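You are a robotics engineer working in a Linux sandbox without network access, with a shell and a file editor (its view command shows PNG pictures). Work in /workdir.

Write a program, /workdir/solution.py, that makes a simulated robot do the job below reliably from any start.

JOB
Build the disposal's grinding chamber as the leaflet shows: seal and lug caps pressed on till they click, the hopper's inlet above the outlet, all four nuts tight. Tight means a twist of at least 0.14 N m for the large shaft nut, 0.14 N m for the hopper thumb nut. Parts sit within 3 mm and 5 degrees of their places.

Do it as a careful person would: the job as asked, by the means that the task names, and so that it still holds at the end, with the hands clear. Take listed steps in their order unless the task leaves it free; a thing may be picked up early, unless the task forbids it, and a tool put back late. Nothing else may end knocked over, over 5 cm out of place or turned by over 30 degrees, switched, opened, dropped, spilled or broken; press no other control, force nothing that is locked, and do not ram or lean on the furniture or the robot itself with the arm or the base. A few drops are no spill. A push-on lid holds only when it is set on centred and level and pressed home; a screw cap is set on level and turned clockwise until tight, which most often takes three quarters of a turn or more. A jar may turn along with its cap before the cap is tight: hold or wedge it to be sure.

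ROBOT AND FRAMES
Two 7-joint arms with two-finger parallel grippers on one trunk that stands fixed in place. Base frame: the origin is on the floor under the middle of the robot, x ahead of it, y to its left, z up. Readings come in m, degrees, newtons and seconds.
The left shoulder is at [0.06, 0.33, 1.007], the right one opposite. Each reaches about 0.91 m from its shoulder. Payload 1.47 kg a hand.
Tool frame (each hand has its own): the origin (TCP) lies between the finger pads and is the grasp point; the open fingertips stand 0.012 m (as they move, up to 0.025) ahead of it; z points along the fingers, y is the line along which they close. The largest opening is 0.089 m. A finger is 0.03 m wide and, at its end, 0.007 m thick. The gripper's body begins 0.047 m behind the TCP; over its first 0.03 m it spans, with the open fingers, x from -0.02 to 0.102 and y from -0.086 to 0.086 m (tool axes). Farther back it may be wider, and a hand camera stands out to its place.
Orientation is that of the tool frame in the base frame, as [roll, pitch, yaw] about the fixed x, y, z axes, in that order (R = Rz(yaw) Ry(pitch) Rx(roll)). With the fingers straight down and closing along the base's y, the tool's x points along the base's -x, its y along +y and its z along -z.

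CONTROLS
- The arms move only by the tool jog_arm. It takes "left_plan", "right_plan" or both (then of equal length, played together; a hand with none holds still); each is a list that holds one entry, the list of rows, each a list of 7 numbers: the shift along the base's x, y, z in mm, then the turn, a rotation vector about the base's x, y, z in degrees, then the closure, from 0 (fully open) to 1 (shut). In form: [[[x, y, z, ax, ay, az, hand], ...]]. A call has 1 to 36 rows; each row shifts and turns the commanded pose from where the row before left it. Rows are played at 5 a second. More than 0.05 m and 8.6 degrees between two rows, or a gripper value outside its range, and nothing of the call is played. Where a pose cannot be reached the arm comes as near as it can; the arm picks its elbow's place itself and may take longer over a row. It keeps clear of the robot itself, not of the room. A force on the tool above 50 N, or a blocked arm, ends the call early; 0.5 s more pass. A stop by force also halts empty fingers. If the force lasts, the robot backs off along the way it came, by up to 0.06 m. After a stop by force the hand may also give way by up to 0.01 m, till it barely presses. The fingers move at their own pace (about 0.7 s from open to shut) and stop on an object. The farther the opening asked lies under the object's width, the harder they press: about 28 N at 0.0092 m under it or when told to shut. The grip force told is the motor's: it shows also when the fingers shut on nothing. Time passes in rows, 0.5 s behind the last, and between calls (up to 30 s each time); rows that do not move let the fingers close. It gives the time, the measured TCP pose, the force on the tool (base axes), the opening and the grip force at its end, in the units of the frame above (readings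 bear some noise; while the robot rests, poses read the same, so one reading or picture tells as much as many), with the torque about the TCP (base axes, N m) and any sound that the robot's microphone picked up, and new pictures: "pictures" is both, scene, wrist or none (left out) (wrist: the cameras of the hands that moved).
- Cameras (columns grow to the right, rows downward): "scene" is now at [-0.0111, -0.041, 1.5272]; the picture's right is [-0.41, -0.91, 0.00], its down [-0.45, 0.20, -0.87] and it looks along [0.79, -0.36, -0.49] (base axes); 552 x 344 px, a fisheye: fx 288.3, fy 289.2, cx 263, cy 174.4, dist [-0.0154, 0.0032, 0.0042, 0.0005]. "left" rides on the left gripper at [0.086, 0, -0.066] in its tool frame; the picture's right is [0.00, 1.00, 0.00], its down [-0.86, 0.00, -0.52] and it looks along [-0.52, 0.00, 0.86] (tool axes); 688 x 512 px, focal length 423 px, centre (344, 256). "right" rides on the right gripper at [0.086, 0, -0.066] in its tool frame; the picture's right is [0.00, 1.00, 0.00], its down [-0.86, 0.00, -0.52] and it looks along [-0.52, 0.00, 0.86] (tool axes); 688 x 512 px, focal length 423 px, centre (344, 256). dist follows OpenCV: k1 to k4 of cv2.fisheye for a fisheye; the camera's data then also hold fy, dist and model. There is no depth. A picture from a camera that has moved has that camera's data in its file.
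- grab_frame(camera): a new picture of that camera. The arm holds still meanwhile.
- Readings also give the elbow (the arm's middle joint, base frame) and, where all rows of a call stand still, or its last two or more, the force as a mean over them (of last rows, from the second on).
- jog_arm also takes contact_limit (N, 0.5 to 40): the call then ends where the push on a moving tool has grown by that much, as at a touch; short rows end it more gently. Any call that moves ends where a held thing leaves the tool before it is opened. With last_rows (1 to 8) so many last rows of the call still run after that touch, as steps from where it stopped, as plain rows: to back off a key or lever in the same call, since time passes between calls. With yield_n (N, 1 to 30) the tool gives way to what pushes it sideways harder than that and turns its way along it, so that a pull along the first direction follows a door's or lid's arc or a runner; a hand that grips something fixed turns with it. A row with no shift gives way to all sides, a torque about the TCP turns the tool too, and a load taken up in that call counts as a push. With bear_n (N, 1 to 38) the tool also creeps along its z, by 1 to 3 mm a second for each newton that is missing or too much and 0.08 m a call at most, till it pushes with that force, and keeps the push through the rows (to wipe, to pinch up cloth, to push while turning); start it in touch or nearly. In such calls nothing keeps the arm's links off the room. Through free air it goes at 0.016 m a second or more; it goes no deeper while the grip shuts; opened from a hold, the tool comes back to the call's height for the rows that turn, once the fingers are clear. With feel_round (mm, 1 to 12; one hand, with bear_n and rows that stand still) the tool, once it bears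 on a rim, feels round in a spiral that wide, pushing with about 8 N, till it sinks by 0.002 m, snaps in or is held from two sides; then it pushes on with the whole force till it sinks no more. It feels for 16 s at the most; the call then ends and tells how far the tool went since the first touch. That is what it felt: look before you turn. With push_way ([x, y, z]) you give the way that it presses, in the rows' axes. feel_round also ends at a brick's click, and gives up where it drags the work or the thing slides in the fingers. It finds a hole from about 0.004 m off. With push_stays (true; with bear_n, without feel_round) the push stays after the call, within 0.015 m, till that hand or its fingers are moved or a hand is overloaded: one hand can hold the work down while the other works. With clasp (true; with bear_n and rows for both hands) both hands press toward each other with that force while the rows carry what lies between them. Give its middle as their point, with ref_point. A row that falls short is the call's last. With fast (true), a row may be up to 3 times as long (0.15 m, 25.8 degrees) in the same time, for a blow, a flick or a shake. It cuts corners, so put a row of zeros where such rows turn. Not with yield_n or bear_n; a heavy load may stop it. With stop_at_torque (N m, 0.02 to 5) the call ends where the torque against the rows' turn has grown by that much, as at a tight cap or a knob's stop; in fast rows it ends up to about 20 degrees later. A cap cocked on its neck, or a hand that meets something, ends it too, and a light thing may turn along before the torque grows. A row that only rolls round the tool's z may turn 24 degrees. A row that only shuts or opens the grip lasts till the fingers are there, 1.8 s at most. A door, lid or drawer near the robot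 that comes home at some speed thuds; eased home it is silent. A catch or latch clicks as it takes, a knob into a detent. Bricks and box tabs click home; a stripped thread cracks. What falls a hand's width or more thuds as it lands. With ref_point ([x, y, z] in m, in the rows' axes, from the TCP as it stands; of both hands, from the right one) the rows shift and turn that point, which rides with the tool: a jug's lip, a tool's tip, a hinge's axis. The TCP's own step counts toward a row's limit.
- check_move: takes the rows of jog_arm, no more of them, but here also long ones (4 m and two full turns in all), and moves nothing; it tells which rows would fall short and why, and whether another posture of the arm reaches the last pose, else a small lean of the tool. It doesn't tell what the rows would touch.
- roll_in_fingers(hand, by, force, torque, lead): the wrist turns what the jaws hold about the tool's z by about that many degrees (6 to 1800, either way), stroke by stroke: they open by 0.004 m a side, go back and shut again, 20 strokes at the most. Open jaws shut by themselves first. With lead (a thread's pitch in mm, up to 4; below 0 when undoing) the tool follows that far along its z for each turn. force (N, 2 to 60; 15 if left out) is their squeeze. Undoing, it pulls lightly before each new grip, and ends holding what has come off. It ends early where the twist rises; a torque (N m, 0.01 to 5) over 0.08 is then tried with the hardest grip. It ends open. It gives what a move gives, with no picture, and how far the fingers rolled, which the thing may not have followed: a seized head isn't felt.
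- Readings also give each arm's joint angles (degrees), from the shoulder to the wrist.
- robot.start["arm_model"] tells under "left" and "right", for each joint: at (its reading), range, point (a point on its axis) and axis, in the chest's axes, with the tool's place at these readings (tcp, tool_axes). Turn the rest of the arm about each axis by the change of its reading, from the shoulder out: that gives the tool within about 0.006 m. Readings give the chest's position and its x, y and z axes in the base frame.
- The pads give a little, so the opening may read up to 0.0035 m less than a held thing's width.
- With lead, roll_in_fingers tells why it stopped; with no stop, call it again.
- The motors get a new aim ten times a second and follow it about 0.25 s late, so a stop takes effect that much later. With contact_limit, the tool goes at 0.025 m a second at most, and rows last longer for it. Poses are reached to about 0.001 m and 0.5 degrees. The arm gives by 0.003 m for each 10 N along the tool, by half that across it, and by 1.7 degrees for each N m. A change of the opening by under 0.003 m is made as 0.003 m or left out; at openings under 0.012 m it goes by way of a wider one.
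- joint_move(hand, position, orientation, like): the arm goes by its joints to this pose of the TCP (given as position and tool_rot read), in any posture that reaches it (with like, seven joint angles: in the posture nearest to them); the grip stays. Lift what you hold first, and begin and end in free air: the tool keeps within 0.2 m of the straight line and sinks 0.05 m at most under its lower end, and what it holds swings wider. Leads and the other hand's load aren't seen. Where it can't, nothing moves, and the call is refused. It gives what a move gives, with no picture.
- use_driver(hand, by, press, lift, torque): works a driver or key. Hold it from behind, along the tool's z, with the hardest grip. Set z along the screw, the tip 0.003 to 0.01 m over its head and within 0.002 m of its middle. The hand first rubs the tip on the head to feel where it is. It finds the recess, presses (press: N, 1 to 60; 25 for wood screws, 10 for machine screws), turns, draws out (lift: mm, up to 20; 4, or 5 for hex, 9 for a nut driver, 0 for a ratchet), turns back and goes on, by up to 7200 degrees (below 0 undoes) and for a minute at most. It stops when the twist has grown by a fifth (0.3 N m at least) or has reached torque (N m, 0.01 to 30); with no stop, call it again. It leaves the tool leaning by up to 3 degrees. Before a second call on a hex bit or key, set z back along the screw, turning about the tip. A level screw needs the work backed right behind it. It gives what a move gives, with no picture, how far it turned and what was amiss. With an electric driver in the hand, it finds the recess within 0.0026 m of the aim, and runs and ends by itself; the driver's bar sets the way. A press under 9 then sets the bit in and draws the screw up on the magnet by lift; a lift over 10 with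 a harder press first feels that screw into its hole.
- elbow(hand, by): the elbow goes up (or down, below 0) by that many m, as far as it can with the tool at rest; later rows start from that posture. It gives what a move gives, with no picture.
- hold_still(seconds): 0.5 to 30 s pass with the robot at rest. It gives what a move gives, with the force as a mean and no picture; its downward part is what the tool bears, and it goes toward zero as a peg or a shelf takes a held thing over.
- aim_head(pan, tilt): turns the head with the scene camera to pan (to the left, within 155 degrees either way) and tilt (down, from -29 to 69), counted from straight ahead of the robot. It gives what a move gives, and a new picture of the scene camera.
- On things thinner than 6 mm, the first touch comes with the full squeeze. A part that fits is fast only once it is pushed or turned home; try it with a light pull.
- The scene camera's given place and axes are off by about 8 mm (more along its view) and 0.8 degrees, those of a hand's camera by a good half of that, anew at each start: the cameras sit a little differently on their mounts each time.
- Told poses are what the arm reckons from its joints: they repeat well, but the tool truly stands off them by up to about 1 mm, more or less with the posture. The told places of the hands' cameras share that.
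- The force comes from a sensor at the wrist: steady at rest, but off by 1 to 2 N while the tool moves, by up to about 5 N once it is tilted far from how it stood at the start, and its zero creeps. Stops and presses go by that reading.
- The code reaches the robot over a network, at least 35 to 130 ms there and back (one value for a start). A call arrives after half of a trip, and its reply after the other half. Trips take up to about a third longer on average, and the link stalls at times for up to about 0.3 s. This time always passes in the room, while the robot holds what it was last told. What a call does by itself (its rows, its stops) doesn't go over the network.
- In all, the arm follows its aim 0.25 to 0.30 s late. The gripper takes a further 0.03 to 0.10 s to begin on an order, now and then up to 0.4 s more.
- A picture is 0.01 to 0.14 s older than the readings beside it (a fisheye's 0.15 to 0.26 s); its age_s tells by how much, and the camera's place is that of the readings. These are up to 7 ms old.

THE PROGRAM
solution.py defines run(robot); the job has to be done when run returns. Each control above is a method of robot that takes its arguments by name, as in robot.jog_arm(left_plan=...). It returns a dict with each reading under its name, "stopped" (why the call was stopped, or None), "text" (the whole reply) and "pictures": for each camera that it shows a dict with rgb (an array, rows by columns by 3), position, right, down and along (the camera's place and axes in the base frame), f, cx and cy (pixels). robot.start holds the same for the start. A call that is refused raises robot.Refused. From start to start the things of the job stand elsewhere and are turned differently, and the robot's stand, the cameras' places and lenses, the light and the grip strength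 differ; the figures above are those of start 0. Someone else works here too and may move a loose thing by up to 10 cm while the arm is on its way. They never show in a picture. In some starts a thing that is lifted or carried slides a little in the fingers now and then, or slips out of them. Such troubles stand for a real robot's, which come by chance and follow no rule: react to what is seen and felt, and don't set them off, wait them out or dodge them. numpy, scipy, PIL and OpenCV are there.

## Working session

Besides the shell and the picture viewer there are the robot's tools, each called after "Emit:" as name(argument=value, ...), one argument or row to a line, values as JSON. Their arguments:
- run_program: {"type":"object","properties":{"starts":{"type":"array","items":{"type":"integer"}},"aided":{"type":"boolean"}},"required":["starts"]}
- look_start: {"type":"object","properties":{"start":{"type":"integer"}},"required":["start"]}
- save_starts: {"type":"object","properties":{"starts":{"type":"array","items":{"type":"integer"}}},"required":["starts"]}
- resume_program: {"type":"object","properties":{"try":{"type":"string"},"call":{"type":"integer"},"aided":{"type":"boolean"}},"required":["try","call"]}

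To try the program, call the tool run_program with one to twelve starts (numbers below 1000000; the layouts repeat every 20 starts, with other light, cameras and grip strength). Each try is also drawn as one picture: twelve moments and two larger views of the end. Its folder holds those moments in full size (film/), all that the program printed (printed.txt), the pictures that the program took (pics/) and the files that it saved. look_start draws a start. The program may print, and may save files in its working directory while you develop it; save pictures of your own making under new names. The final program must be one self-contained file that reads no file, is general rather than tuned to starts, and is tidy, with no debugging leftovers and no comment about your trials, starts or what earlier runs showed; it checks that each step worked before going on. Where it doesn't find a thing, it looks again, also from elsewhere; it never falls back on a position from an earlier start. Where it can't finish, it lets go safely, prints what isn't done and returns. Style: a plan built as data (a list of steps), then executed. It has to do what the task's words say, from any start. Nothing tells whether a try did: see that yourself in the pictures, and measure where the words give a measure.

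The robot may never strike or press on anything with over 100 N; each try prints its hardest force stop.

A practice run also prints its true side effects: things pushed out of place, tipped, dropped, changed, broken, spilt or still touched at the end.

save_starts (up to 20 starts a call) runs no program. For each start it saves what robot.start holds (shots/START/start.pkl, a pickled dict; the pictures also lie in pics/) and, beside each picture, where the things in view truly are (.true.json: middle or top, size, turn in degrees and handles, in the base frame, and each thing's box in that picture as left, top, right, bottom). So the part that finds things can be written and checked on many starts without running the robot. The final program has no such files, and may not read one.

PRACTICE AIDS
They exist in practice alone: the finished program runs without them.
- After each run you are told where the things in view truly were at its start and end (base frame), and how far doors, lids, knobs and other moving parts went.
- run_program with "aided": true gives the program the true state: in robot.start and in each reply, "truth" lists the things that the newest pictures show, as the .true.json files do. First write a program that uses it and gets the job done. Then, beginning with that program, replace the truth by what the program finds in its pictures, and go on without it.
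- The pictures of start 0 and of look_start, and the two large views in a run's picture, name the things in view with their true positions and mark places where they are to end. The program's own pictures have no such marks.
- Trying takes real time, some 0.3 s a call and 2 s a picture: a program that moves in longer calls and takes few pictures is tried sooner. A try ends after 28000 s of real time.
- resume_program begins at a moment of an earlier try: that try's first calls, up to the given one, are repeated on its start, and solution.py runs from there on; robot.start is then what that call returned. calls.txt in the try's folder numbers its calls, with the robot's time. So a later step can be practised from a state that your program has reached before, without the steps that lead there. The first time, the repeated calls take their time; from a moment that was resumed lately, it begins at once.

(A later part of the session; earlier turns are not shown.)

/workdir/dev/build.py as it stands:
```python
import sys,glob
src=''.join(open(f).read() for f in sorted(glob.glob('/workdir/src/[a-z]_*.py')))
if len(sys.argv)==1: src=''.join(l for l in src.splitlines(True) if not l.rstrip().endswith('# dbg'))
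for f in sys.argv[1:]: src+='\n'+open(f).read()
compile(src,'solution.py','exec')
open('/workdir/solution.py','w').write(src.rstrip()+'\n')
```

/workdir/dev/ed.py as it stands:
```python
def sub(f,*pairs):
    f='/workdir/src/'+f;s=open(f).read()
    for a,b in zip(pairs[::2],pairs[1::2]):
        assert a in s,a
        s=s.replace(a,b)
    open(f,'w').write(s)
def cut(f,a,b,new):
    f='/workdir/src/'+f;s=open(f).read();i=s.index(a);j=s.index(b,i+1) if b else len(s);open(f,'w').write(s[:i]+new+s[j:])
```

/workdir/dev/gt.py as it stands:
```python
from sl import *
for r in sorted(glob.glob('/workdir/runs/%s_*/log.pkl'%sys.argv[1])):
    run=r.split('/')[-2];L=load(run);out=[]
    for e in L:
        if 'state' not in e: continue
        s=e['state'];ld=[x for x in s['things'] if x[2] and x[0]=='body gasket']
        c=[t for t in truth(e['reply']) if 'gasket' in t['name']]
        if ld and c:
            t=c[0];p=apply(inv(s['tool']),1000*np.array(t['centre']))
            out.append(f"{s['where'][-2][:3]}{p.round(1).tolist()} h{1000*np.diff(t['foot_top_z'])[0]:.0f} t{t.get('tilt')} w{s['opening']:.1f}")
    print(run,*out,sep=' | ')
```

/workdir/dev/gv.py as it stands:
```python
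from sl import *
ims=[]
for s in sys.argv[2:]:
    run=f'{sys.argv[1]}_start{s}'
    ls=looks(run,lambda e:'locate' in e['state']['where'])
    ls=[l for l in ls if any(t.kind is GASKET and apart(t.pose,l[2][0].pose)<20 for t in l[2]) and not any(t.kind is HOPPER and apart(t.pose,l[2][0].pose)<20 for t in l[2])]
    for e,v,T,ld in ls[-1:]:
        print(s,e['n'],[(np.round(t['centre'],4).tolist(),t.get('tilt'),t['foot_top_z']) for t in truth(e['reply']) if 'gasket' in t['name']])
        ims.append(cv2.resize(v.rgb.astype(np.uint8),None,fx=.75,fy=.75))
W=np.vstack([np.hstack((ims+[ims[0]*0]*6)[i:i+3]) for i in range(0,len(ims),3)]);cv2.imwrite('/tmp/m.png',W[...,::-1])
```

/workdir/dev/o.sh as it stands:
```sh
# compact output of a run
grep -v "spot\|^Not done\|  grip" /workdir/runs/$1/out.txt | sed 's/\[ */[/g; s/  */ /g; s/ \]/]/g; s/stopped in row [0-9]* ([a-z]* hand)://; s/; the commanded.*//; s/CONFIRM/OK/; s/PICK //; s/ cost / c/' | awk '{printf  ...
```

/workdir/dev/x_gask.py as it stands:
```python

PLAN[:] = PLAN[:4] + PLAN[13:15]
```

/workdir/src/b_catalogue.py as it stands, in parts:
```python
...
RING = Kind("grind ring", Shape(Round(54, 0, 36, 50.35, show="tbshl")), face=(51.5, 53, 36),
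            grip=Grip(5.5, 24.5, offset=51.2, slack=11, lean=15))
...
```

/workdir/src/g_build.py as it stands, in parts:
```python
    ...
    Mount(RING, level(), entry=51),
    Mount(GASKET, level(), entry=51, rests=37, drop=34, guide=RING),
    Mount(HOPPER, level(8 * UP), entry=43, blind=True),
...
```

```bash
cd /workdir/dev; for s in 43 57 40 45 59 46 48 58; do echo "== $s"; sh o.sh 033_start$s 700 | grep "body gasket"; done; python3 gt.py 033; python3 calls.py 033_start57 140 170
```

```text
== 43
#5@128 body gasket left c6.8 lean 0 az -15 179.1; firm [0. 0. 0.] 0.0 0.67; firm [-0.1 0.1 0.] 0.1 0.81; firm [-0.1 0.3 0.3] 0.0 0.68; track ring [-0.2 -0.1 -0.2] 0.0 0.44; down [-0.6 0.3 36.4] 1; track ring [0. 3. 0.9] -0.0 0.49; OK [0.3 -1. 5.8] -0.1 5.1 0.53
== 57
#5@128 body gasket left c6.7 lean 0 az 0 178.5; firm [0. 0. 0.] 0.0 0.63; firm [0.1 -0.2 0.1] 0.2 0.65; firm [0.4 -0.1 -5.2] 0.7 0.71; track ring [-0.4 1.5 -0.7] -0.0 0.77; down [0.2 -0.1 40.4] 1; again [0.3 -0.1 40.4] 0; firm [0.3 -0.1 -4.9] 0.7 0.68; track ring [-0.2 0.5 -0.2] -0.0 0.59; down [-0.1 -0.4 40.7] 1; again [-0.1 -0.4 40.7] 1
While fitting a body gasket: it does not go on.
body gasket left c6.7 lean 0 az 0 345.6; firm [0. 0. 0.] 0.0 0.59; firm [-0.1 -0.4 0.1] 0.2 0.65; firm [0.4 -0.1 -5.] 0.7 0.72; track ring [-0.5 0.1 -0.4] -0.0 0.59; down [-0. -0.5 42.2] 0; again [0.1 -0.5 42.2] 0; firm [0.4 0. -5.2] 0.6 0.69; track ring [-2. -0.3 0.1] 0.0 0.72; down [0.7 -0.4 42.2] 0; again [0.7 -0.4 42.2] 0
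While fitting a body gasket: it does not go on.
body gasket left c6.7 lean 0 az 0 428.5; firm [0. 0. 0.] 0.0 0.61; firm [-0.3 -0.1 -0.2] 0.2 0.62; firm [-0.3 0. 0.4] 0.2 0.72; track ring [0.5 -0.6 -0.3] -0.0 0.65; down [-0.3 -0.3 37.2] 0; track ring [1.9 -0.1 0.] -0.0 0.51; track ring [1.2 -0.3 1.6] -0.0 0.87; OK [-0.9 -0.1 25.3] 0.2 17.9 0.96
== 40
#5@128 body gasket left c7.8 lean 0 az -15 177.7; firm [0. 0. 0.] 0.0 0.76; firm [0.1 0.1 -0.4] 0.2 0.66; firm [0.7 -0.4 -0.2] 0.2 0.69; track ring [0.1 1.3 -0.] -0.0 0.73; down [0.7 -0.6 34.7] 0; track ring [-0.1 -0.6 0.4] 0.0 0.72; OK [-0.8 -1.2 1.] 0.0 0.3 0.96
== 45
#5@113 body gasket left c7.6 lean 0 az -15 169.7; firm [0. 0. 0.] 0.0 0.71; firm [-0.1 -0.1 0.] 0.1 0.68; firm [0.4 -0.3 1.8] 0.9 0.61; track ring [0.3 3.2 -0.5] 0.0 0.59; down [-1.1 -0.3 31.5] 1; track ring [-1.3 -1.7 -1.7] 0.0 0.82; OK [0.7 0.5 1.8] -0.1 2.7 0.81
== 59
#5@128 body gasket left c7.7 lean 0 az -15 172.7; firm [0. 0. 0.] 0.0 0.65; firm [0.1 0.2 0.6] 0.2 0.69; firm [-0.1 0.3 -0.1] 0.1 0.64; track ring [-1.2 -1.7 -0.9] 0.0 0.64; down [-0.3 0.4 37.5] 1; track ring [0.7 1.3 0.7] 0.0 0.63; track ring [0.4 1.3 0.8] 0.0 0.85; OK [-0.7 -0.5 27.1] 0.8 15.1 0.89
== 46
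#5@75 body gasket right c7.0 lean 0 az 0 162.9; firm [0. 0. 0.] 0.0 0.67; firm [0.2 0.1 -0.1] 0.2 0.68; firm [-0.4 -0.1 0.1] 0.1 0.74; track ring [-0.2 0.2 -0.2] -0.0 0.85; down [0.3 -0.5 34.7] 4; track ring [0.1 -0.2 0.2] -0.0 0.81; OK [0.2 1.4 0.5] -0.0 2.4 0.74
== 48
#5@113 body gasket left c6.6 lean 0 az -15 174.5; firm [0. 0. 0.] 0.0 0.7; firm [-0.3 0.1 0.1] 0.1 0.77; firm [-0.4 0.3 0.3] 0.1 0.68; track ring [-0.2 0.7 -0.1] -0.0 0.83; down [-0.1 0.1 35.1] 0; track ring [-0. -0.2 0.4] -0.0 0.76; OK [-0.2 -0.8 0.5] -0.1 5.1 0.73
== 58
#5@128 body gasket left c7.7 lean 0 az -15 181.5; firm [0. 0. 0.] 0.0 0.68; firm [0.5 -0. -0.2] 0.1 0.74; firm [1.1 -0.1 -0.1] 0.1 0.7; track ring [0.1 -0.4 0.5] -0.0 0.82; down [-0.8 -0.4 34.9] 0; track ring [-0.1 -0.2 -0.1] -0.0 0.76; OK [-1. 0.4 -0.1] 0.0 0.5 0.9
033_start40 | fet[-0.5, -57.5, 23.0] h9 t0 w10.8 | fet[-0.8, -57.2, 22.1] h9 t0 w10.8 | put[0.4, -57.8, 22.6] h9 t0 w10.8
033_start43 | fet[-0.2, -58.1, 23.2] h8 t0 w10.4 | fet[0.3, -58.1, 23.2] h8 t0 w10.4 | put[-0.0, -58.0, 23.3] h10 t0 w10.4
033_start45 | fet[0.0, 58.5, 22.3] h8 t0 w10.8 | fet[-0.7, 58.0, 21.6] h9 t0 w10.8 | put[-0.1, 58.1, 26.6] h17 t3 w10.4
033_start46 | fet[-0.7, 58.8, 22.2] h8 t0 w10.8 | fet[-0.4, 59.1, 21.7] h8 t0 w10.8 | put[-0.6, 59.5, 22.5] h10 t1 w10.8
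033_start48 | fet[-0.6, -58.4, 22.0] h8 t0 w10.9 | fet[-0.9, -58.8, 21.4] h9 t0 w10.9 | put[-0.9, -58.9, 21.9] h8 t0 w10.9
033_start57 | fet[0.3, 58.7, 21.7] h8 t0 w10.8 | fet[0.7, 59.0, 21.9] h8 t0 w10.8 | put[0.6, 58.4, 16.4] h10 t0 w10.8 | put[0.8, 58.4, 17.1] h9 t1 w10.8 | fet[0.1, 58.8, 21.2] h8 t0 w10.8 | fet[0.1, 58.8, 21.2] h8 t0 w10.8 | put[1.7, 58.9, 16.5] h9 t0 w10.8 | put[0.9, 58.4, 16.4] h10 t1 w10.8 | fet[0.5, 58.9, 21.6] h8 t0 w10.8 | fet[0.7, 58.7, 21.7] h8 t0 w10.8 | put[0.7, 59.1, 21.4] h8 t0 w10.8
033_start58 | fet[0.2, -59.1, 21.4] h8 t0 w10.8 | fet[0.8, -59.4, 21.5] h8 t0 w10.8 | put[0.7, -57.8, 21.4] h8 t0 w10.8
033_start59 | fet[0.0, 58.0, 22.5] h8 t0 w10.9 | fet[0.6, 57.5, 22.3] h8 t0 w10.9 | put[0.9, 58.2, 22.1] h10 t1 w10.9
140 276 jog_a l 6 [ -0.2  -0.6 -10.3   0.5   0.    0. ] {'contact_limit': 4.0} -> [683.5 330.8 777.5] az0 w20.9 F [0.2 0.  0.1] M0.00 
141 278 jog_a l 1 [0. 0. 0. 0. 0. 0.]  -> [683.7 330.7 777.8] az0 w10.8 F [ 0.3 -0.5  0.4] M0.00 
145 281 jog_a l 4 [ 0.  0. 40.  0.  0.  0.]  -> [683.3 330.1 817.7] az0 w10.8 F [ 0.3 -0.4 -0.2] M0.00 
148 285 jog_a l 8 [  0.    0.  165.4   0.    0.    0. ]  -> [683.2 329.8 982.7] az0 w10.8 F [ 0.2  0.1 -0.6] M-0.01 
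149 287 joint l    -> [632.9 -13.4 982.8] az-36 w10.8 F [0. 0. 0.] M0.00 
150 288 jog_a l 2 [  0.4   1.5 -35.7   0.   -0.1   0.1]  -> [634.  -10.  947.3] az-36 w10.8 F [ 0.6 -0.2 -0.9] M0.00 
153 291 jog_a l 4 [ -0.4   0.1 -12.   -0.3   0.7  -0. ]  -> [633.3 -10.  935.2] az-36 w10.8 F [0.3 0.5 0.5] M0.01 
154 294 jog_a l 13 [ -0.2   0.  -22.8   0.1   0.3  -0. ] {'contact_limit': 4.0} -> [633.2 -10.  921.8] az-36 w10.8 F [-0.5  0.1  0.8] M0.00 stopped in row 11 (left hand): the force on the tool changed by as much as was asked; the commanded pose now l
155 296 jog_a l 6 [ 0.   0.  -9.4  0.   0.   0. ] {'contact_limit': 6} -> [633.3 -10.  921.8] az-36 w10.8 F [ 0.  -0.2  0.4] M0.00 stopped in row 5 (left hand): the force on the tool changed by as much as was asked; the commanded pose now li
156 298 jog_a l 7 [ 0.   0.  18.6  0.   0.   0. ] {'contact_limit': 9} -> [633.7 -10.1 940.9] az-36 w10.8 F [ 0.3  0.  -0.6] M0.00 
159 301 jog_a l 2 [-0.7  0.6 -5.1 -0.4 -0.3 -0. ]  -> [632.8  -9.7 935.5] az-36 w10.8 F [ 0.   0.2 -0.4] M0.00 
160 303 jog_a l 13 [  0.1   0.2 -23.   -0.    0.4  -0. ] {'contact_limit': 4.0} -> [632.9  -9.7 921.7] az-36 w10.8 F [ 0.3 -0.3  0.6] M0.00 stopped in row 11 (left hand): the force on the tool changed by as much as was asked; the commanded pose now l
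161 305 jog_a l 6 [ 0.   0.  -9.7  0.   0.   0. ] {'contact_limit': 6} -> [632.9  -9.7 921.7] az-36 w10.8 F [ 0.3 -0.2  0.7] M0.00 stopped in row 4 (left hand): the force on the tool changed by as much as was asked; the commanded pose now li
162 307 jog_a l 7 [ 0.   0.  18.3  0.   0.   0. ] {'contact_limit': 9} -> [632.4  -9.4 939.5] az-36 w10.8 F [ 0.2 -0.2 -0.2] M-0.01 
164 311 jog_a l 11 [ 0.  0. 42.  0.  0.  0.] {'contact_limit': 9} -> [632.6  -9.7 981.6] az-36 w10.8 F [ 0.  -0.2 -0.1] M-0.01 
165 312 joint l    -> [682.7 330.2 982.3] az-0 w10.8 F [-0.1 -0.1 -0.4] M-0.01 
166 315 jog_a l 8 [   0.7    0.  -168.9   -0.2   -0.     0.1]  -> [684.9 330.1 813.2] az-0 w10.8 F [ 0.2 -0.4  0.8] M-0.02 
167 320 jog_a l 22 [ -1.5   0.1 -42.8   0.2   0.2   0.1] {'contact_limit': 4.0} -> [682.1 330.3 770.6] az-0 w10.8 F [ 0.2 -0.1 -0.3] M-0.01 
168 321 jog_a l 1 [0. 0. 0. 0. 0. 0.]  -> [682.1 330.2 770.6] az-0 w18.5 F [ 0.2 -0.2 -0.1] M-0.01 
169 323 jog_a l 6 [ 0.  0. 30.  0.  0.  0.]  -> [682.  330.2 800.6] az-0 w18.5 F [-0.4  0.   0.2] M-0.01 
170 325 jog_a l 9 [  0.    0.  180.9   0.    0.    0. ]  -> [681.8 330.3 980.9] az-0 w18.5 F [ 0.2 -0.1  0. ] M0.01 
```

```bash
cd /workdir/dev; cat > e1.py <<'E'
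from ed import *
sub('g_build.py',"rests=37, drop=34, guide=RING","rests=36.5, drop=34, guide=RING, blind=True")
E
python3 e1.py; echo '
PLAN[:] = PLAN[:4] + PLAN[13:16]' > x_gask.py; python3 build.py x_gask.py x_log.py
```

```text
(no output)
```

Emit:
run_program(
  starts=[43,57,45,59,40,52],
  aided=true,
)

```text
start 43: the program ran to its end; ended at 336 s after 196 calls; force stops 0; side effects: none; picture: runs/034_start43/film.png
truly, at the start (base frame, m): compact disposal motor middle [0.679, -0.068, 0.825], turned -94.0 degrees; shaft spacer middle [0.573, -0.329, 0.749], turned -88.0 degrees; flywheel middle [0.794, -0.413, 0.754], turned -88.0 degrees; swivel lug middle [0.629, -0.274, 0.748], turned -88.0 degrees; swivel lug middle [0.631, -0.33, 0.748], turned -88.0 degrees; grind ring middle [0.786, -0.291, 0.762], turned -88.0 degrees; body gasket middle [0.642, 0.256, 0.756], turned -96.0 degrees; hopper middle [0.788, 0.187, 0.796], turned -96.0 degrees; shaft seal middle [0.571, -0.273, 0.748], turned -88.0 degrees; large shaft nut middle [0.575, -0.385, 0.75], turned -88.0 degrees; lug cap middle [0.633, -0.383, 0.749], turned -88.0 degrees; lug cap middle [0.635, -0.439, 0.749], turned -88.0 degrees; hopper thumb nut middle [0.577, -0.441, 0.75], turned -88.0 degrees; hopper thumb nut middle [0.689, -0.325, 0.75], turned -88.0 degrees; hopper thumb nut middle [0.691, -0.381, 0.75], turned -88.0 degrees; hopper tray middle [0.728, 0.211, 0.746], turned -96.0 degrees
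truly, at the end (base frame, m): compact disposal motor middle [0.615, -0.09, 0.825], turned -97.0 degrees; shaft spacer middle [0.573, -0.329, 0.749], turned -88.0 degrees; flywheel middle [0.794, -0.413, 0.754], turned -88.0 degrees; swivel lug middle [0.63, -0.274, 0.748], turned -88.0 degrees; swivel lug middle [0.631, -0.33, 0.748], turned -88.0 degrees; grind ring middle [0.614, -0.09, 0.879], turned -51.0 degrees; hopper middle [0.623, -0.091, 0.922], turned -97.0 degrees; shaft seal middle [0.571, -0.273, 0.748], turned -88.0 degrees; hopper thumb nut middle [0.689, -0.325, 0.75], turned -88.0 degrees; flywheel tray middle [0.692, -0.353, 0.745], turned -88.0 degrees; hopper tray middle [0.728, 0.211, 0.746], turned -96.0 degrees
The grinding chamber is built.

start 57: the program ran to its end; ended at 389 s after 220 calls; force stops 0; side effects: none; picture: runs/034_start57/film.png
truly, at the start (base frame, m): compact disposal motor middle [0.683, -0.034, 0.825], turned 86.0 degrees; shaft spacer middle [0.61, -0.312, 0.749], turned -87.0 degrees; flywheel middle [0.832, -0.395, 0.754], turned -87.0 degrees; swivel lug middle [0.665, -0.257, 0.748], turned -87.0 degrees; swivel lug middle [0.668, -0.313, 0.748], turned -87.0 degrees; grind ring middle [0.822, -0.273, 0.762], turned -87.0 degrees; body gasket middle [0.684, 0.271, 0.756], turned -91.0 degrees; hopper middle [0.836, 0.216, 0.796], turned -91.0 degrees; shaft seal middle [0.607, -0.256, 0.748], turned -87.0 degrees; large shaft nut middle [0.612, -0.368, 0.75], turned -87.0 degrees; lug cap middle [0.67, -0.366, 0.749], turned -87.0 degrees; lug cap middle [0.673, -0.422, 0.749], turned -87.0 degrees; hopper thumb nut middle [0.615, -0.424, 0.75], turned -87.0 degrees; hopper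 thumb nut middle [0.726, -0.307, 0.75], turned -87.0 degrees; hopper thumb nut middle [0.728, -0.363, 0.75], turned -87.0 degrees; flywheel tray middle [0.729, -0.335, 0.745], turned -87.0 degrees
truly, at the end (base frame, m): compact disposal motor middle [0.614, -0.089, 0.825], turned 87.0 degrees; flywheel middle [0.832, -0.395, 0.754], turned -87.0 degrees; grind ring middle [0.616, -0.089, 0.879], turned -31.0 degrees; hopper middle [0.607, -0.089, 0.922], turned 87.0 degrees; shaft seal middle [0.607, -0.256, 0.748], turned -87.0 degrees; large shaft nut middle [0.612, -0.368, 0.75], turned -87.0 degrees; flywheel tray middle [0.729, -0.335, 0.745], turned -87.0 degrees; hopper tray middle [0.773, 0.235, 0.746], turned -91.0 degrees
The grinding chamber is built.

start 45: the program ran to its end; ended at 296 s after 181 calls; force stops 0; side effects: none; picture: runs/034_start45/film.png
truly, at the start (base frame, m): compact disposal motor middle [0.618, -0.117, 0.825], turned -8.0 degrees; shaft spacer middle [0.567, -0.393, 0.749], turned -85.0 degrees; flywheel middle [0.793, -0.464, 0.754], turned -85.0 degrees; swivel lug middle [0.62, -0.335, 0.748], turned -85.0 degrees; swivel lug middle [0.625, -0.391, 0.748], turned -85.0 degrees; grind ring middle [0.777, -0.343, 0.762], turned -85.0 degrees; body gasket middle [0.621, 0.194, 0.756], turned -94.0 degrees; hopper middle [0.769, 0.13, 0.796], turned -94.0 degrees; shaft seal middle [0.562, -0.337, 0.748], turned -85.0 degrees; large shaft nut middle [0.572, -0.448, 0.75], turned -85.0 degrees; lug cap middle [0.63, -0.443, 0.749], turned -85.0 degrees; lug cap middle [0.635, -0.499, 0.749], turned -85.0 degrees; hopper thumb nut middle [0.578, -0.504, 0.75], turned -85.0 degrees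; hopper thumb nut middle [0.683, -0.382, 0.75], turned -85.0 degrees; hopper thumb nut middle [0.688, -0.437, 0.75], turned -85.0 degrees; flywheel tray middle [0.687, -0.409, 0.745], turned -85.0 degrees
truly, at the end (base frame, m): compact disposal motor middle [0.618, -0.117, 0.825], turned -8.0 degrees; shaft spacer middle [0.567, -0.393, 0.749], turned -85.0 degrees; flywheel middle [0.793, -0.464, 0.754], turned -85.0 degrees; swivel lug middle [0.62, -0.335, 0.748], turned -85.0 degrees; swivel lug middle [0.625, -0.391, 0.748], turned -85.0 degrees; grind ring middle [0.618, -0.119, 0.879], turned -63.0 degrees; hopper middle [0.619, -0.11, 0.922], turned -8.0 degrees; shaft seal middle [0.562, -0.337, 0.748], turned -85.0 degrees; large shaft nut middle [0.572, -0.448, 0.75], turned -85.0 degrees; hopper thumb nut middle [0.683, -0.382, 0.75], turned -85.0 degrees; hopper tray middle [0.708, 0.152, 0.746], turned -94.0 degrees; flywheel tray middle [0.687, -0.409, 0.745], turned -85.0 degrees
The grinding chamber is built.

start 59: the program ran to its end; ended at 325 s after 196 calls; force stops 0; side effects: none; picture: runs/034_start59/film.png
truly, at the start (base frame, m): compact disposal motor middle [0.633, -0.129, 0.825], turned -77.0 degrees; shaft spacer middle [0.502, -0.388, 0.749], turned -92.0 degrees; flywheel middle [0.716, -0.488, 0.754], turned -92.0 degrees; swivel lug middle [0.562, -0.338, 0.748], turned -92.0 degrees; swivel lug middle [0.56, -0.394, 0.748], turned -92.0 degrees; grind ring middle [0.717, -0.366, 0.762], turned -92.0 degrees; body gasket middle [0.559, 0.187, 0.756], turned -83.0 degrees; hopper middle [0.717, 0.154, 0.796], turned -83.0 degrees; shaft seal middle [0.504, -0.332, 0.748], turned -92.0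 degrees; large shaft nut middle [0.5, -0.444, 0.75], turned -92.0 degrees; lug cap middle [0.558, -0.446, 0.749], turned -92.0 degrees; lug cap middle [0.555, -0.502, 0.749], turned -92.0 degrees; hopper thumb nut middle [0.497, -0.5, 0.75], turned -92.0 degrees; hopper thumb nut middle [0.618, -0.392, 0.75], turned -92.0 degrees; hopper thumb nut middle [0.616, -0.448, 0.75], turned -92.0 degrees; flywheel tray middle [0.619, -0.42, 0.745], turned -92.0 degrees
truly, at the end (base frame, m): compact disposal motor middle [0.62, -0.131, 0.825], turned -76.0 degrees; shaft spacer middle [0.502, -0.388, 0.749], turned -92.0 degrees; flywheel middle [0.716, -0.488, 0.754], turned -92.0 degrees; swivel lug middle [0.562, -0.338, 0.748], turned -92.0 degrees; swivel lug middle [0.56, -0.394, 0.748], turned -92.0 degrees; grind ring middle [0.618, -0.131, 0.879], turned -64.0 degrees; hopper middle [0.627, -0.129, 0.922], turned -76.0 degrees; shaft seal middle [0.504, -0.332, 0.748], turned -92.0 degrees; hopper thumb nut middle [0.618, -0.392, 0.75], turned -92.0 degrees; flywheel tray middle [0.619, -0.42, 0.745], turned -92.0 degrees; hopper tray middle [0.653, 0.164, 0.746], turned -83.0 degrees; grinding chamber leaflet middle [0.972, -0.346, 0.873], turned -91.0 degrees
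The grinding chamber is built.

start 40: the program ran to its end; ended at 341 s after 196 calls; force stops 0; side effects: none; picture: runs/034_start40/film.png
truly, at the start (base frame, m): compact disposal motor middle [0.667, -0.132, 0.825], turned -97.0 degrees; shaft spacer middle [0.564, -0.398, 0.749], turned -83.0 degrees; flywheel middle [0.791, -0.464, 0.754], turned -83.0 degrees; swivel lug middle [0.615, -0.34, 0.748], turned -83.0 degrees; swivel lug middle [0.622, -0.395, 0.748], turned -83.0 degrees; grind ring middle [0.773, -0.344, 0.762], turned -83.0 degrees; body gasket middle [0.591, 0.199, 0.756], turned -90.0 degrees; hopper middle [0.744, 0.146, 0.796], turned -90.0 degrees; shaft seal middle [0.557, -0.343, 0.748], turned -83.0 degrees; large shaft nut middle [0.57, -0.454, 0.75], turned -83.0 degrees; lug cap middle [0.628, -0.447, 0.749], turned -83.0 degrees; lug cap middle [0.634, -0.503, 0.749], turned -83.0 degrees; hopper thumb nut middle [0.577, -0.51, 0.75], turned -83.0 degrees; hopper thumb nut middle [0.679, -0.385, 0.75], turned -83.0 degrees; hopper thumb nut middle [0.685, -0.441, 0.75], turned -83.0 degrees
truly, at the end (base frame, m): compact disposal motor middle [0.63, -0.133, 0.825], turned -98.0 degrees; shaft spacer middle [0.564, -0.398, 0.749], turned -83.0 degrees; flywheel middle [0.791, -0.464, 0.754], turned -83.0 degrees; swivel lug middle [0.615, -0.34, 0.748], turned -83.0 degrees; swivel lug middle [0.622, -0.395, 0.748], turned -83.0 degrees; grind ring middle [0.63, -0.133, 0.879], turned -61.0 degrees; hopper middle [0.638, -0.133, 0.922], turned -98.0 degrees; shaft seal middle [0.557, -0.343, 0.748], turned -83.0 degrees; flywheel tray middle [0.684, -0.413, 0.745], turned -83.0 degrees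; hopper tray middle [0.681, 0.164, 0.746], turned -90.0 degrees
The grinding chamber is built.

start 52: the program ran to its end; ended at 355 s after 196 calls; force stops 0; side effects: none; picture: runs/034_start52/film.png
truly, at the start (base frame, m): compact disposal motor middle [0.687, -0.078, 0.825], turned -12.0 degrees; shaft spacer middle [0.599, -0.323, 0.749], turned -91.0 degrees; flywheel middle [0.815, -0.42, 0.754], turned -91.0 degrees; swivel lug middle [0.659, -0.272, 0.748], turned -91.0 degrees; swivel lug middle [0.657, -0.328, 0.748], turned -91.0 degrees; grind ring middle [0.814, -0.298, 0.762], turned -91.0 degrees; body gasket middle [0.65, 0.243, 0.756], turned -85.0 degrees; hopper middle [0.807, 0.203, 0.796], turned -85.0 degrees; shaft seal middle [0.601, -0.267, 0.748], turned -91.0 degrees; large shaft nut middle [0.598, -0.379, 0.75], turned -91.0 degrees; lug cap middle [0.656, -0.38, 0.749], turned -91.0 degrees; lug cap middle [0.655, -0.436, 0.749], turned -91.0 degrees; hopper thumb nut middle [0.597, -0.435, 0.75], turned -91.0 degrees; hopper thumb nut middle [0.715, -0.326, 0.75], turned -91.0 degrees; hopper thumb nut middle [0.714, -0.382, 0.75], turned -91.0 degrees
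truly, at the end (base frame, m): compact disposal motor middle [0.641, -0.089, 0.825], turned -13.0 degrees; shaft spacer middle [0.599, -0.323, 0.749], turned -91.0 degrees; flywheel middle [0.815, -0.42, 0.754], turned -91.0 degrees; swivel lug middle [0.659, -0.272, 0.748], turned -91.0 degrees; swivel lug middle [0.657, -0.328, 0.748], turned -91.0 degrees; grind ring middle [0.641, -0.091, 0.879], turned -29.0 degrees; hopper middle [0.643, -0.082, 0.922], turned -13.0 degrees; shaft seal middle [0.601, -0.267, 0.748], turned -91.0 degrees; large shaft nut middle [0.598, -0.379, 0.75], turned -91.0 degrees; lug cap middle [0.656, -0.38, 0.749], turned -91.0 degrees; hopper thumb nut middle [0.597, -0.435, 0.75], turned -91.0 degrees; hopper thumb nut middle [0.715, -0.326, 0.75], turned -91.0 degrees; hopper thumb nut middle [0.714, -0.382, 0.75], turned -91.0 degrees; flywheel tray middle [0.717, -0.354, 0.745], turned -91.0 degrees; hopper tray middle [0.743, 0.215, 0.746], turned -85.0 degrees
The grinding chamber is built.
```

```bash
cd /workdir/dev; for s in 43 57 45 59 40 52; do echo "== $s"; sh o.sh 034_start$s 700 | grep -B1 "body gasket" | sed 's/.*OK \(.*\)#5/ring OK \1/' | cut -c1-330; done; python3 gt.py 034;  python3 gv.py 034 43 57 45 59 40 52
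```

```text
== 43
#5@128 track ring [-0.8 1.6 1.1] -0.0 0.68
body gasket left c6.9 lean 0 az -15 254.4; firm [0. 0. 0.] 0.0 0.67; firm [-0.6 -0.2 -0.2] 0.1 0.79; firm [-0.2 0.2 -0.1] 0.1 0.74; down [0.2 -0.2 34.5] 1; track ring [0.5 0.1 0.3] -0.0 0.61; OK [-0.7 -0.9 22.4] 0.3 7.7 0.78
== 57
#5@128 track ring [0.2 1.2 0.1] -0.0 0.82
body gasket left c6.9 lean 0 az 0 258.2; firm [0. 0. 0.] 0.0 0.63; firm [0.3 0.4 -0.2] 0.2 0.68; firm [0.5 0.3 -0.2] 0.3 0.72; down [0.1 0.4 35.4] 1; track ring [0.1 0.1 0.2] -0.0 0.77; OK [0.5 0.7 0.] 0.0 0.5 0.81
== 45
#5@113 track ring [-0.5 1.5 -0.1] -0.0 0.84
body gasket left c7.6 lean 0 az -15 213.5; firm [0. 0. 0.] 0.0 0.72; firm [-0. 0.3 -0.] 0.2 0.71; firm [-0.1 0.2 0.] 0.1 0.71; down [1. 0. 34.4] 0; track ring [-0. 0.3 0.1] -0.0 0.84; OK [0.9 0.9 0.3] 0.0 0.2 0.91
== 59
#5@128 track ring [0.5 1.1 0.5] -0.0 0.8
body gasket left c7.7 lean 0 az -15 244.5; firm [0. 0. 0.] 0.0 0.6; firm [-0.5 -0.2 0.1] 0.2 0.72; firm [-0.8 -0.7 0.2] 0.2 0.68; down [0.4 -1.2 34.5] 0; track ring [-0. -0.1 0.] -0.0 0.81; OK [-0.4 0.7 0.5] 0.1 5.5 0.79
== 40
#5@128 track ring [-0.1 0.8 0.7] 0.0 0.82
body gasket left c7.8 lean 0 az -15 257.5; firm [0. 0. 0.] 0.0 0.73; firm [-0.3 -0.1 -0.2] 0.1 0.72; firm [0.4 0.2 -0.2] 0.1 0.72; down [0.7 0.1 34.3] 0; track ring [-0.2 -0.3 0.2] -0.0 0.88; OK [-1. -0.6 -0.1] 0.0 0.3 0.96
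== 52
#5@128 track ring [-1.9 -0.5 0.7] -0.0 0.84
body gasket left c7.3 lean 0 az -15 265.5; firm [0. 0. 0.] 0.0 0.65; firm [-0.4 -0.1 0.1] 0.2 0.66; firm [0. -0.4 -0.1] 0.1 0.65; down [0.4 -0.4 33.9] 2; track ring [0.2 -0.1 0.2] -0.0 0.77; OK [-0.6 -0.9 0.2] -0.0 0.1 0.9
034_start40 | fet[-0.8, -57.4, 22.4] h8 t0 w10.8 | fet[-0.7, -57.9, 21.7] h9 t1 w10.8 | put[-0.3, -57.4, 22.5] h8 t0 w10.8
034_start43 | fet[-0.5, -58.2, 23.3] h8 t0 w10.4 | fet[-0.3, -58.4, 22.8] h8 t0 w10.4 | put[0.5, -58.1, 22.8] h9 t0 w10.4
034_start45 | fet[0.0, 57.9, 22.2] h8 t0 w10.4 | fet[0.0, 58.1, 21.7] h9 t0 w10.4 | put[-0.8, 58.7, 22.2] h8 t0 w10.4
034_start52 | fet[1.4, -59.3, 23.3] h8 t0 w10.9 | fet[1.3, -59.1, 23.7] h8 t0 w10.9 | put[0.6, -58.9, 23.3] h8 t0 w10.9
034_start57 | fet[1.0, 58.2, 21.9] h8 t0 w10.8 | fet[1.2, 58.4, 22.2] h8 t0 w10.8 | put[0.6, 58.9, 21.3] h9 t0 w10.8
034_start59 | fet[0.8, -58.5, 22.9] h8 t0 w10.9 | fet[0.6, -58.6, 22.5] h8 t0 w10.9 | put[0.2, -59.1, 22.8] h9 t0 w10.9
43 163 [([0.614, -0.09, 0.887], 8, [0.873, 0.902])]
57 163 [([0.617, -0.088, 0.865], 0, [0.861, 0.869])]
45 148 [([0.619, -0.118, 0.865], 0, [0.861, 0.869])]
59 163 [([0.618, -0.13, 0.865], 0, [0.861, 0.869])]
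40 163 [([0.629, -0.133, 0.865], 0, [0.861, 0.869])]
52 163 [([0.64, -0.092, 0.865], 0, [0.861, 0.869])]
```

```bash
cd /workdir/dev; python3 build.py x_log.py; cp -r ../src /tmp/src_034; cat res.py | head -20
```

```text
"""res.py RUN STEP: builds solution.py to resume at that step; prints the call"""
import sys,pickle,os,numpy as np
run,k=sys.argv[1],int(sys.argv[2]);L=pickle.load(open(f'/workdir/runs/{run}/log.pkl','rb'))
if len(sys.argv)>3:
    e=[e for e in L if e['n']==int(sys.argv[3]) and 'state' in e][0];s=dict(e['state']);s['mounts']=[(np.eye(4),False),(s['mount'],True)];s['home']=s['things'][0][1][:3,3]
else: e=[e for e in L if e['name']=='step' and e['step']==k][0];s=e['saved']
d=dict(step=k,things=[(n,p.tolist(),l,f) for n,p,l,f in s['things']],mounts=[(m.tolist(),c) for m,c in s['mounts']],home=None if s['home'] is None else s['home'].tolist())
os.system('python3 /workdir/dev/build.py /workdir/dev/x_log.py')
open('/workdir/solution.py','a').write(f'_RESUME = {d!r}\n');print('call',e['n'],'(+ the earlier offset, if that try was resumed itself)')
```

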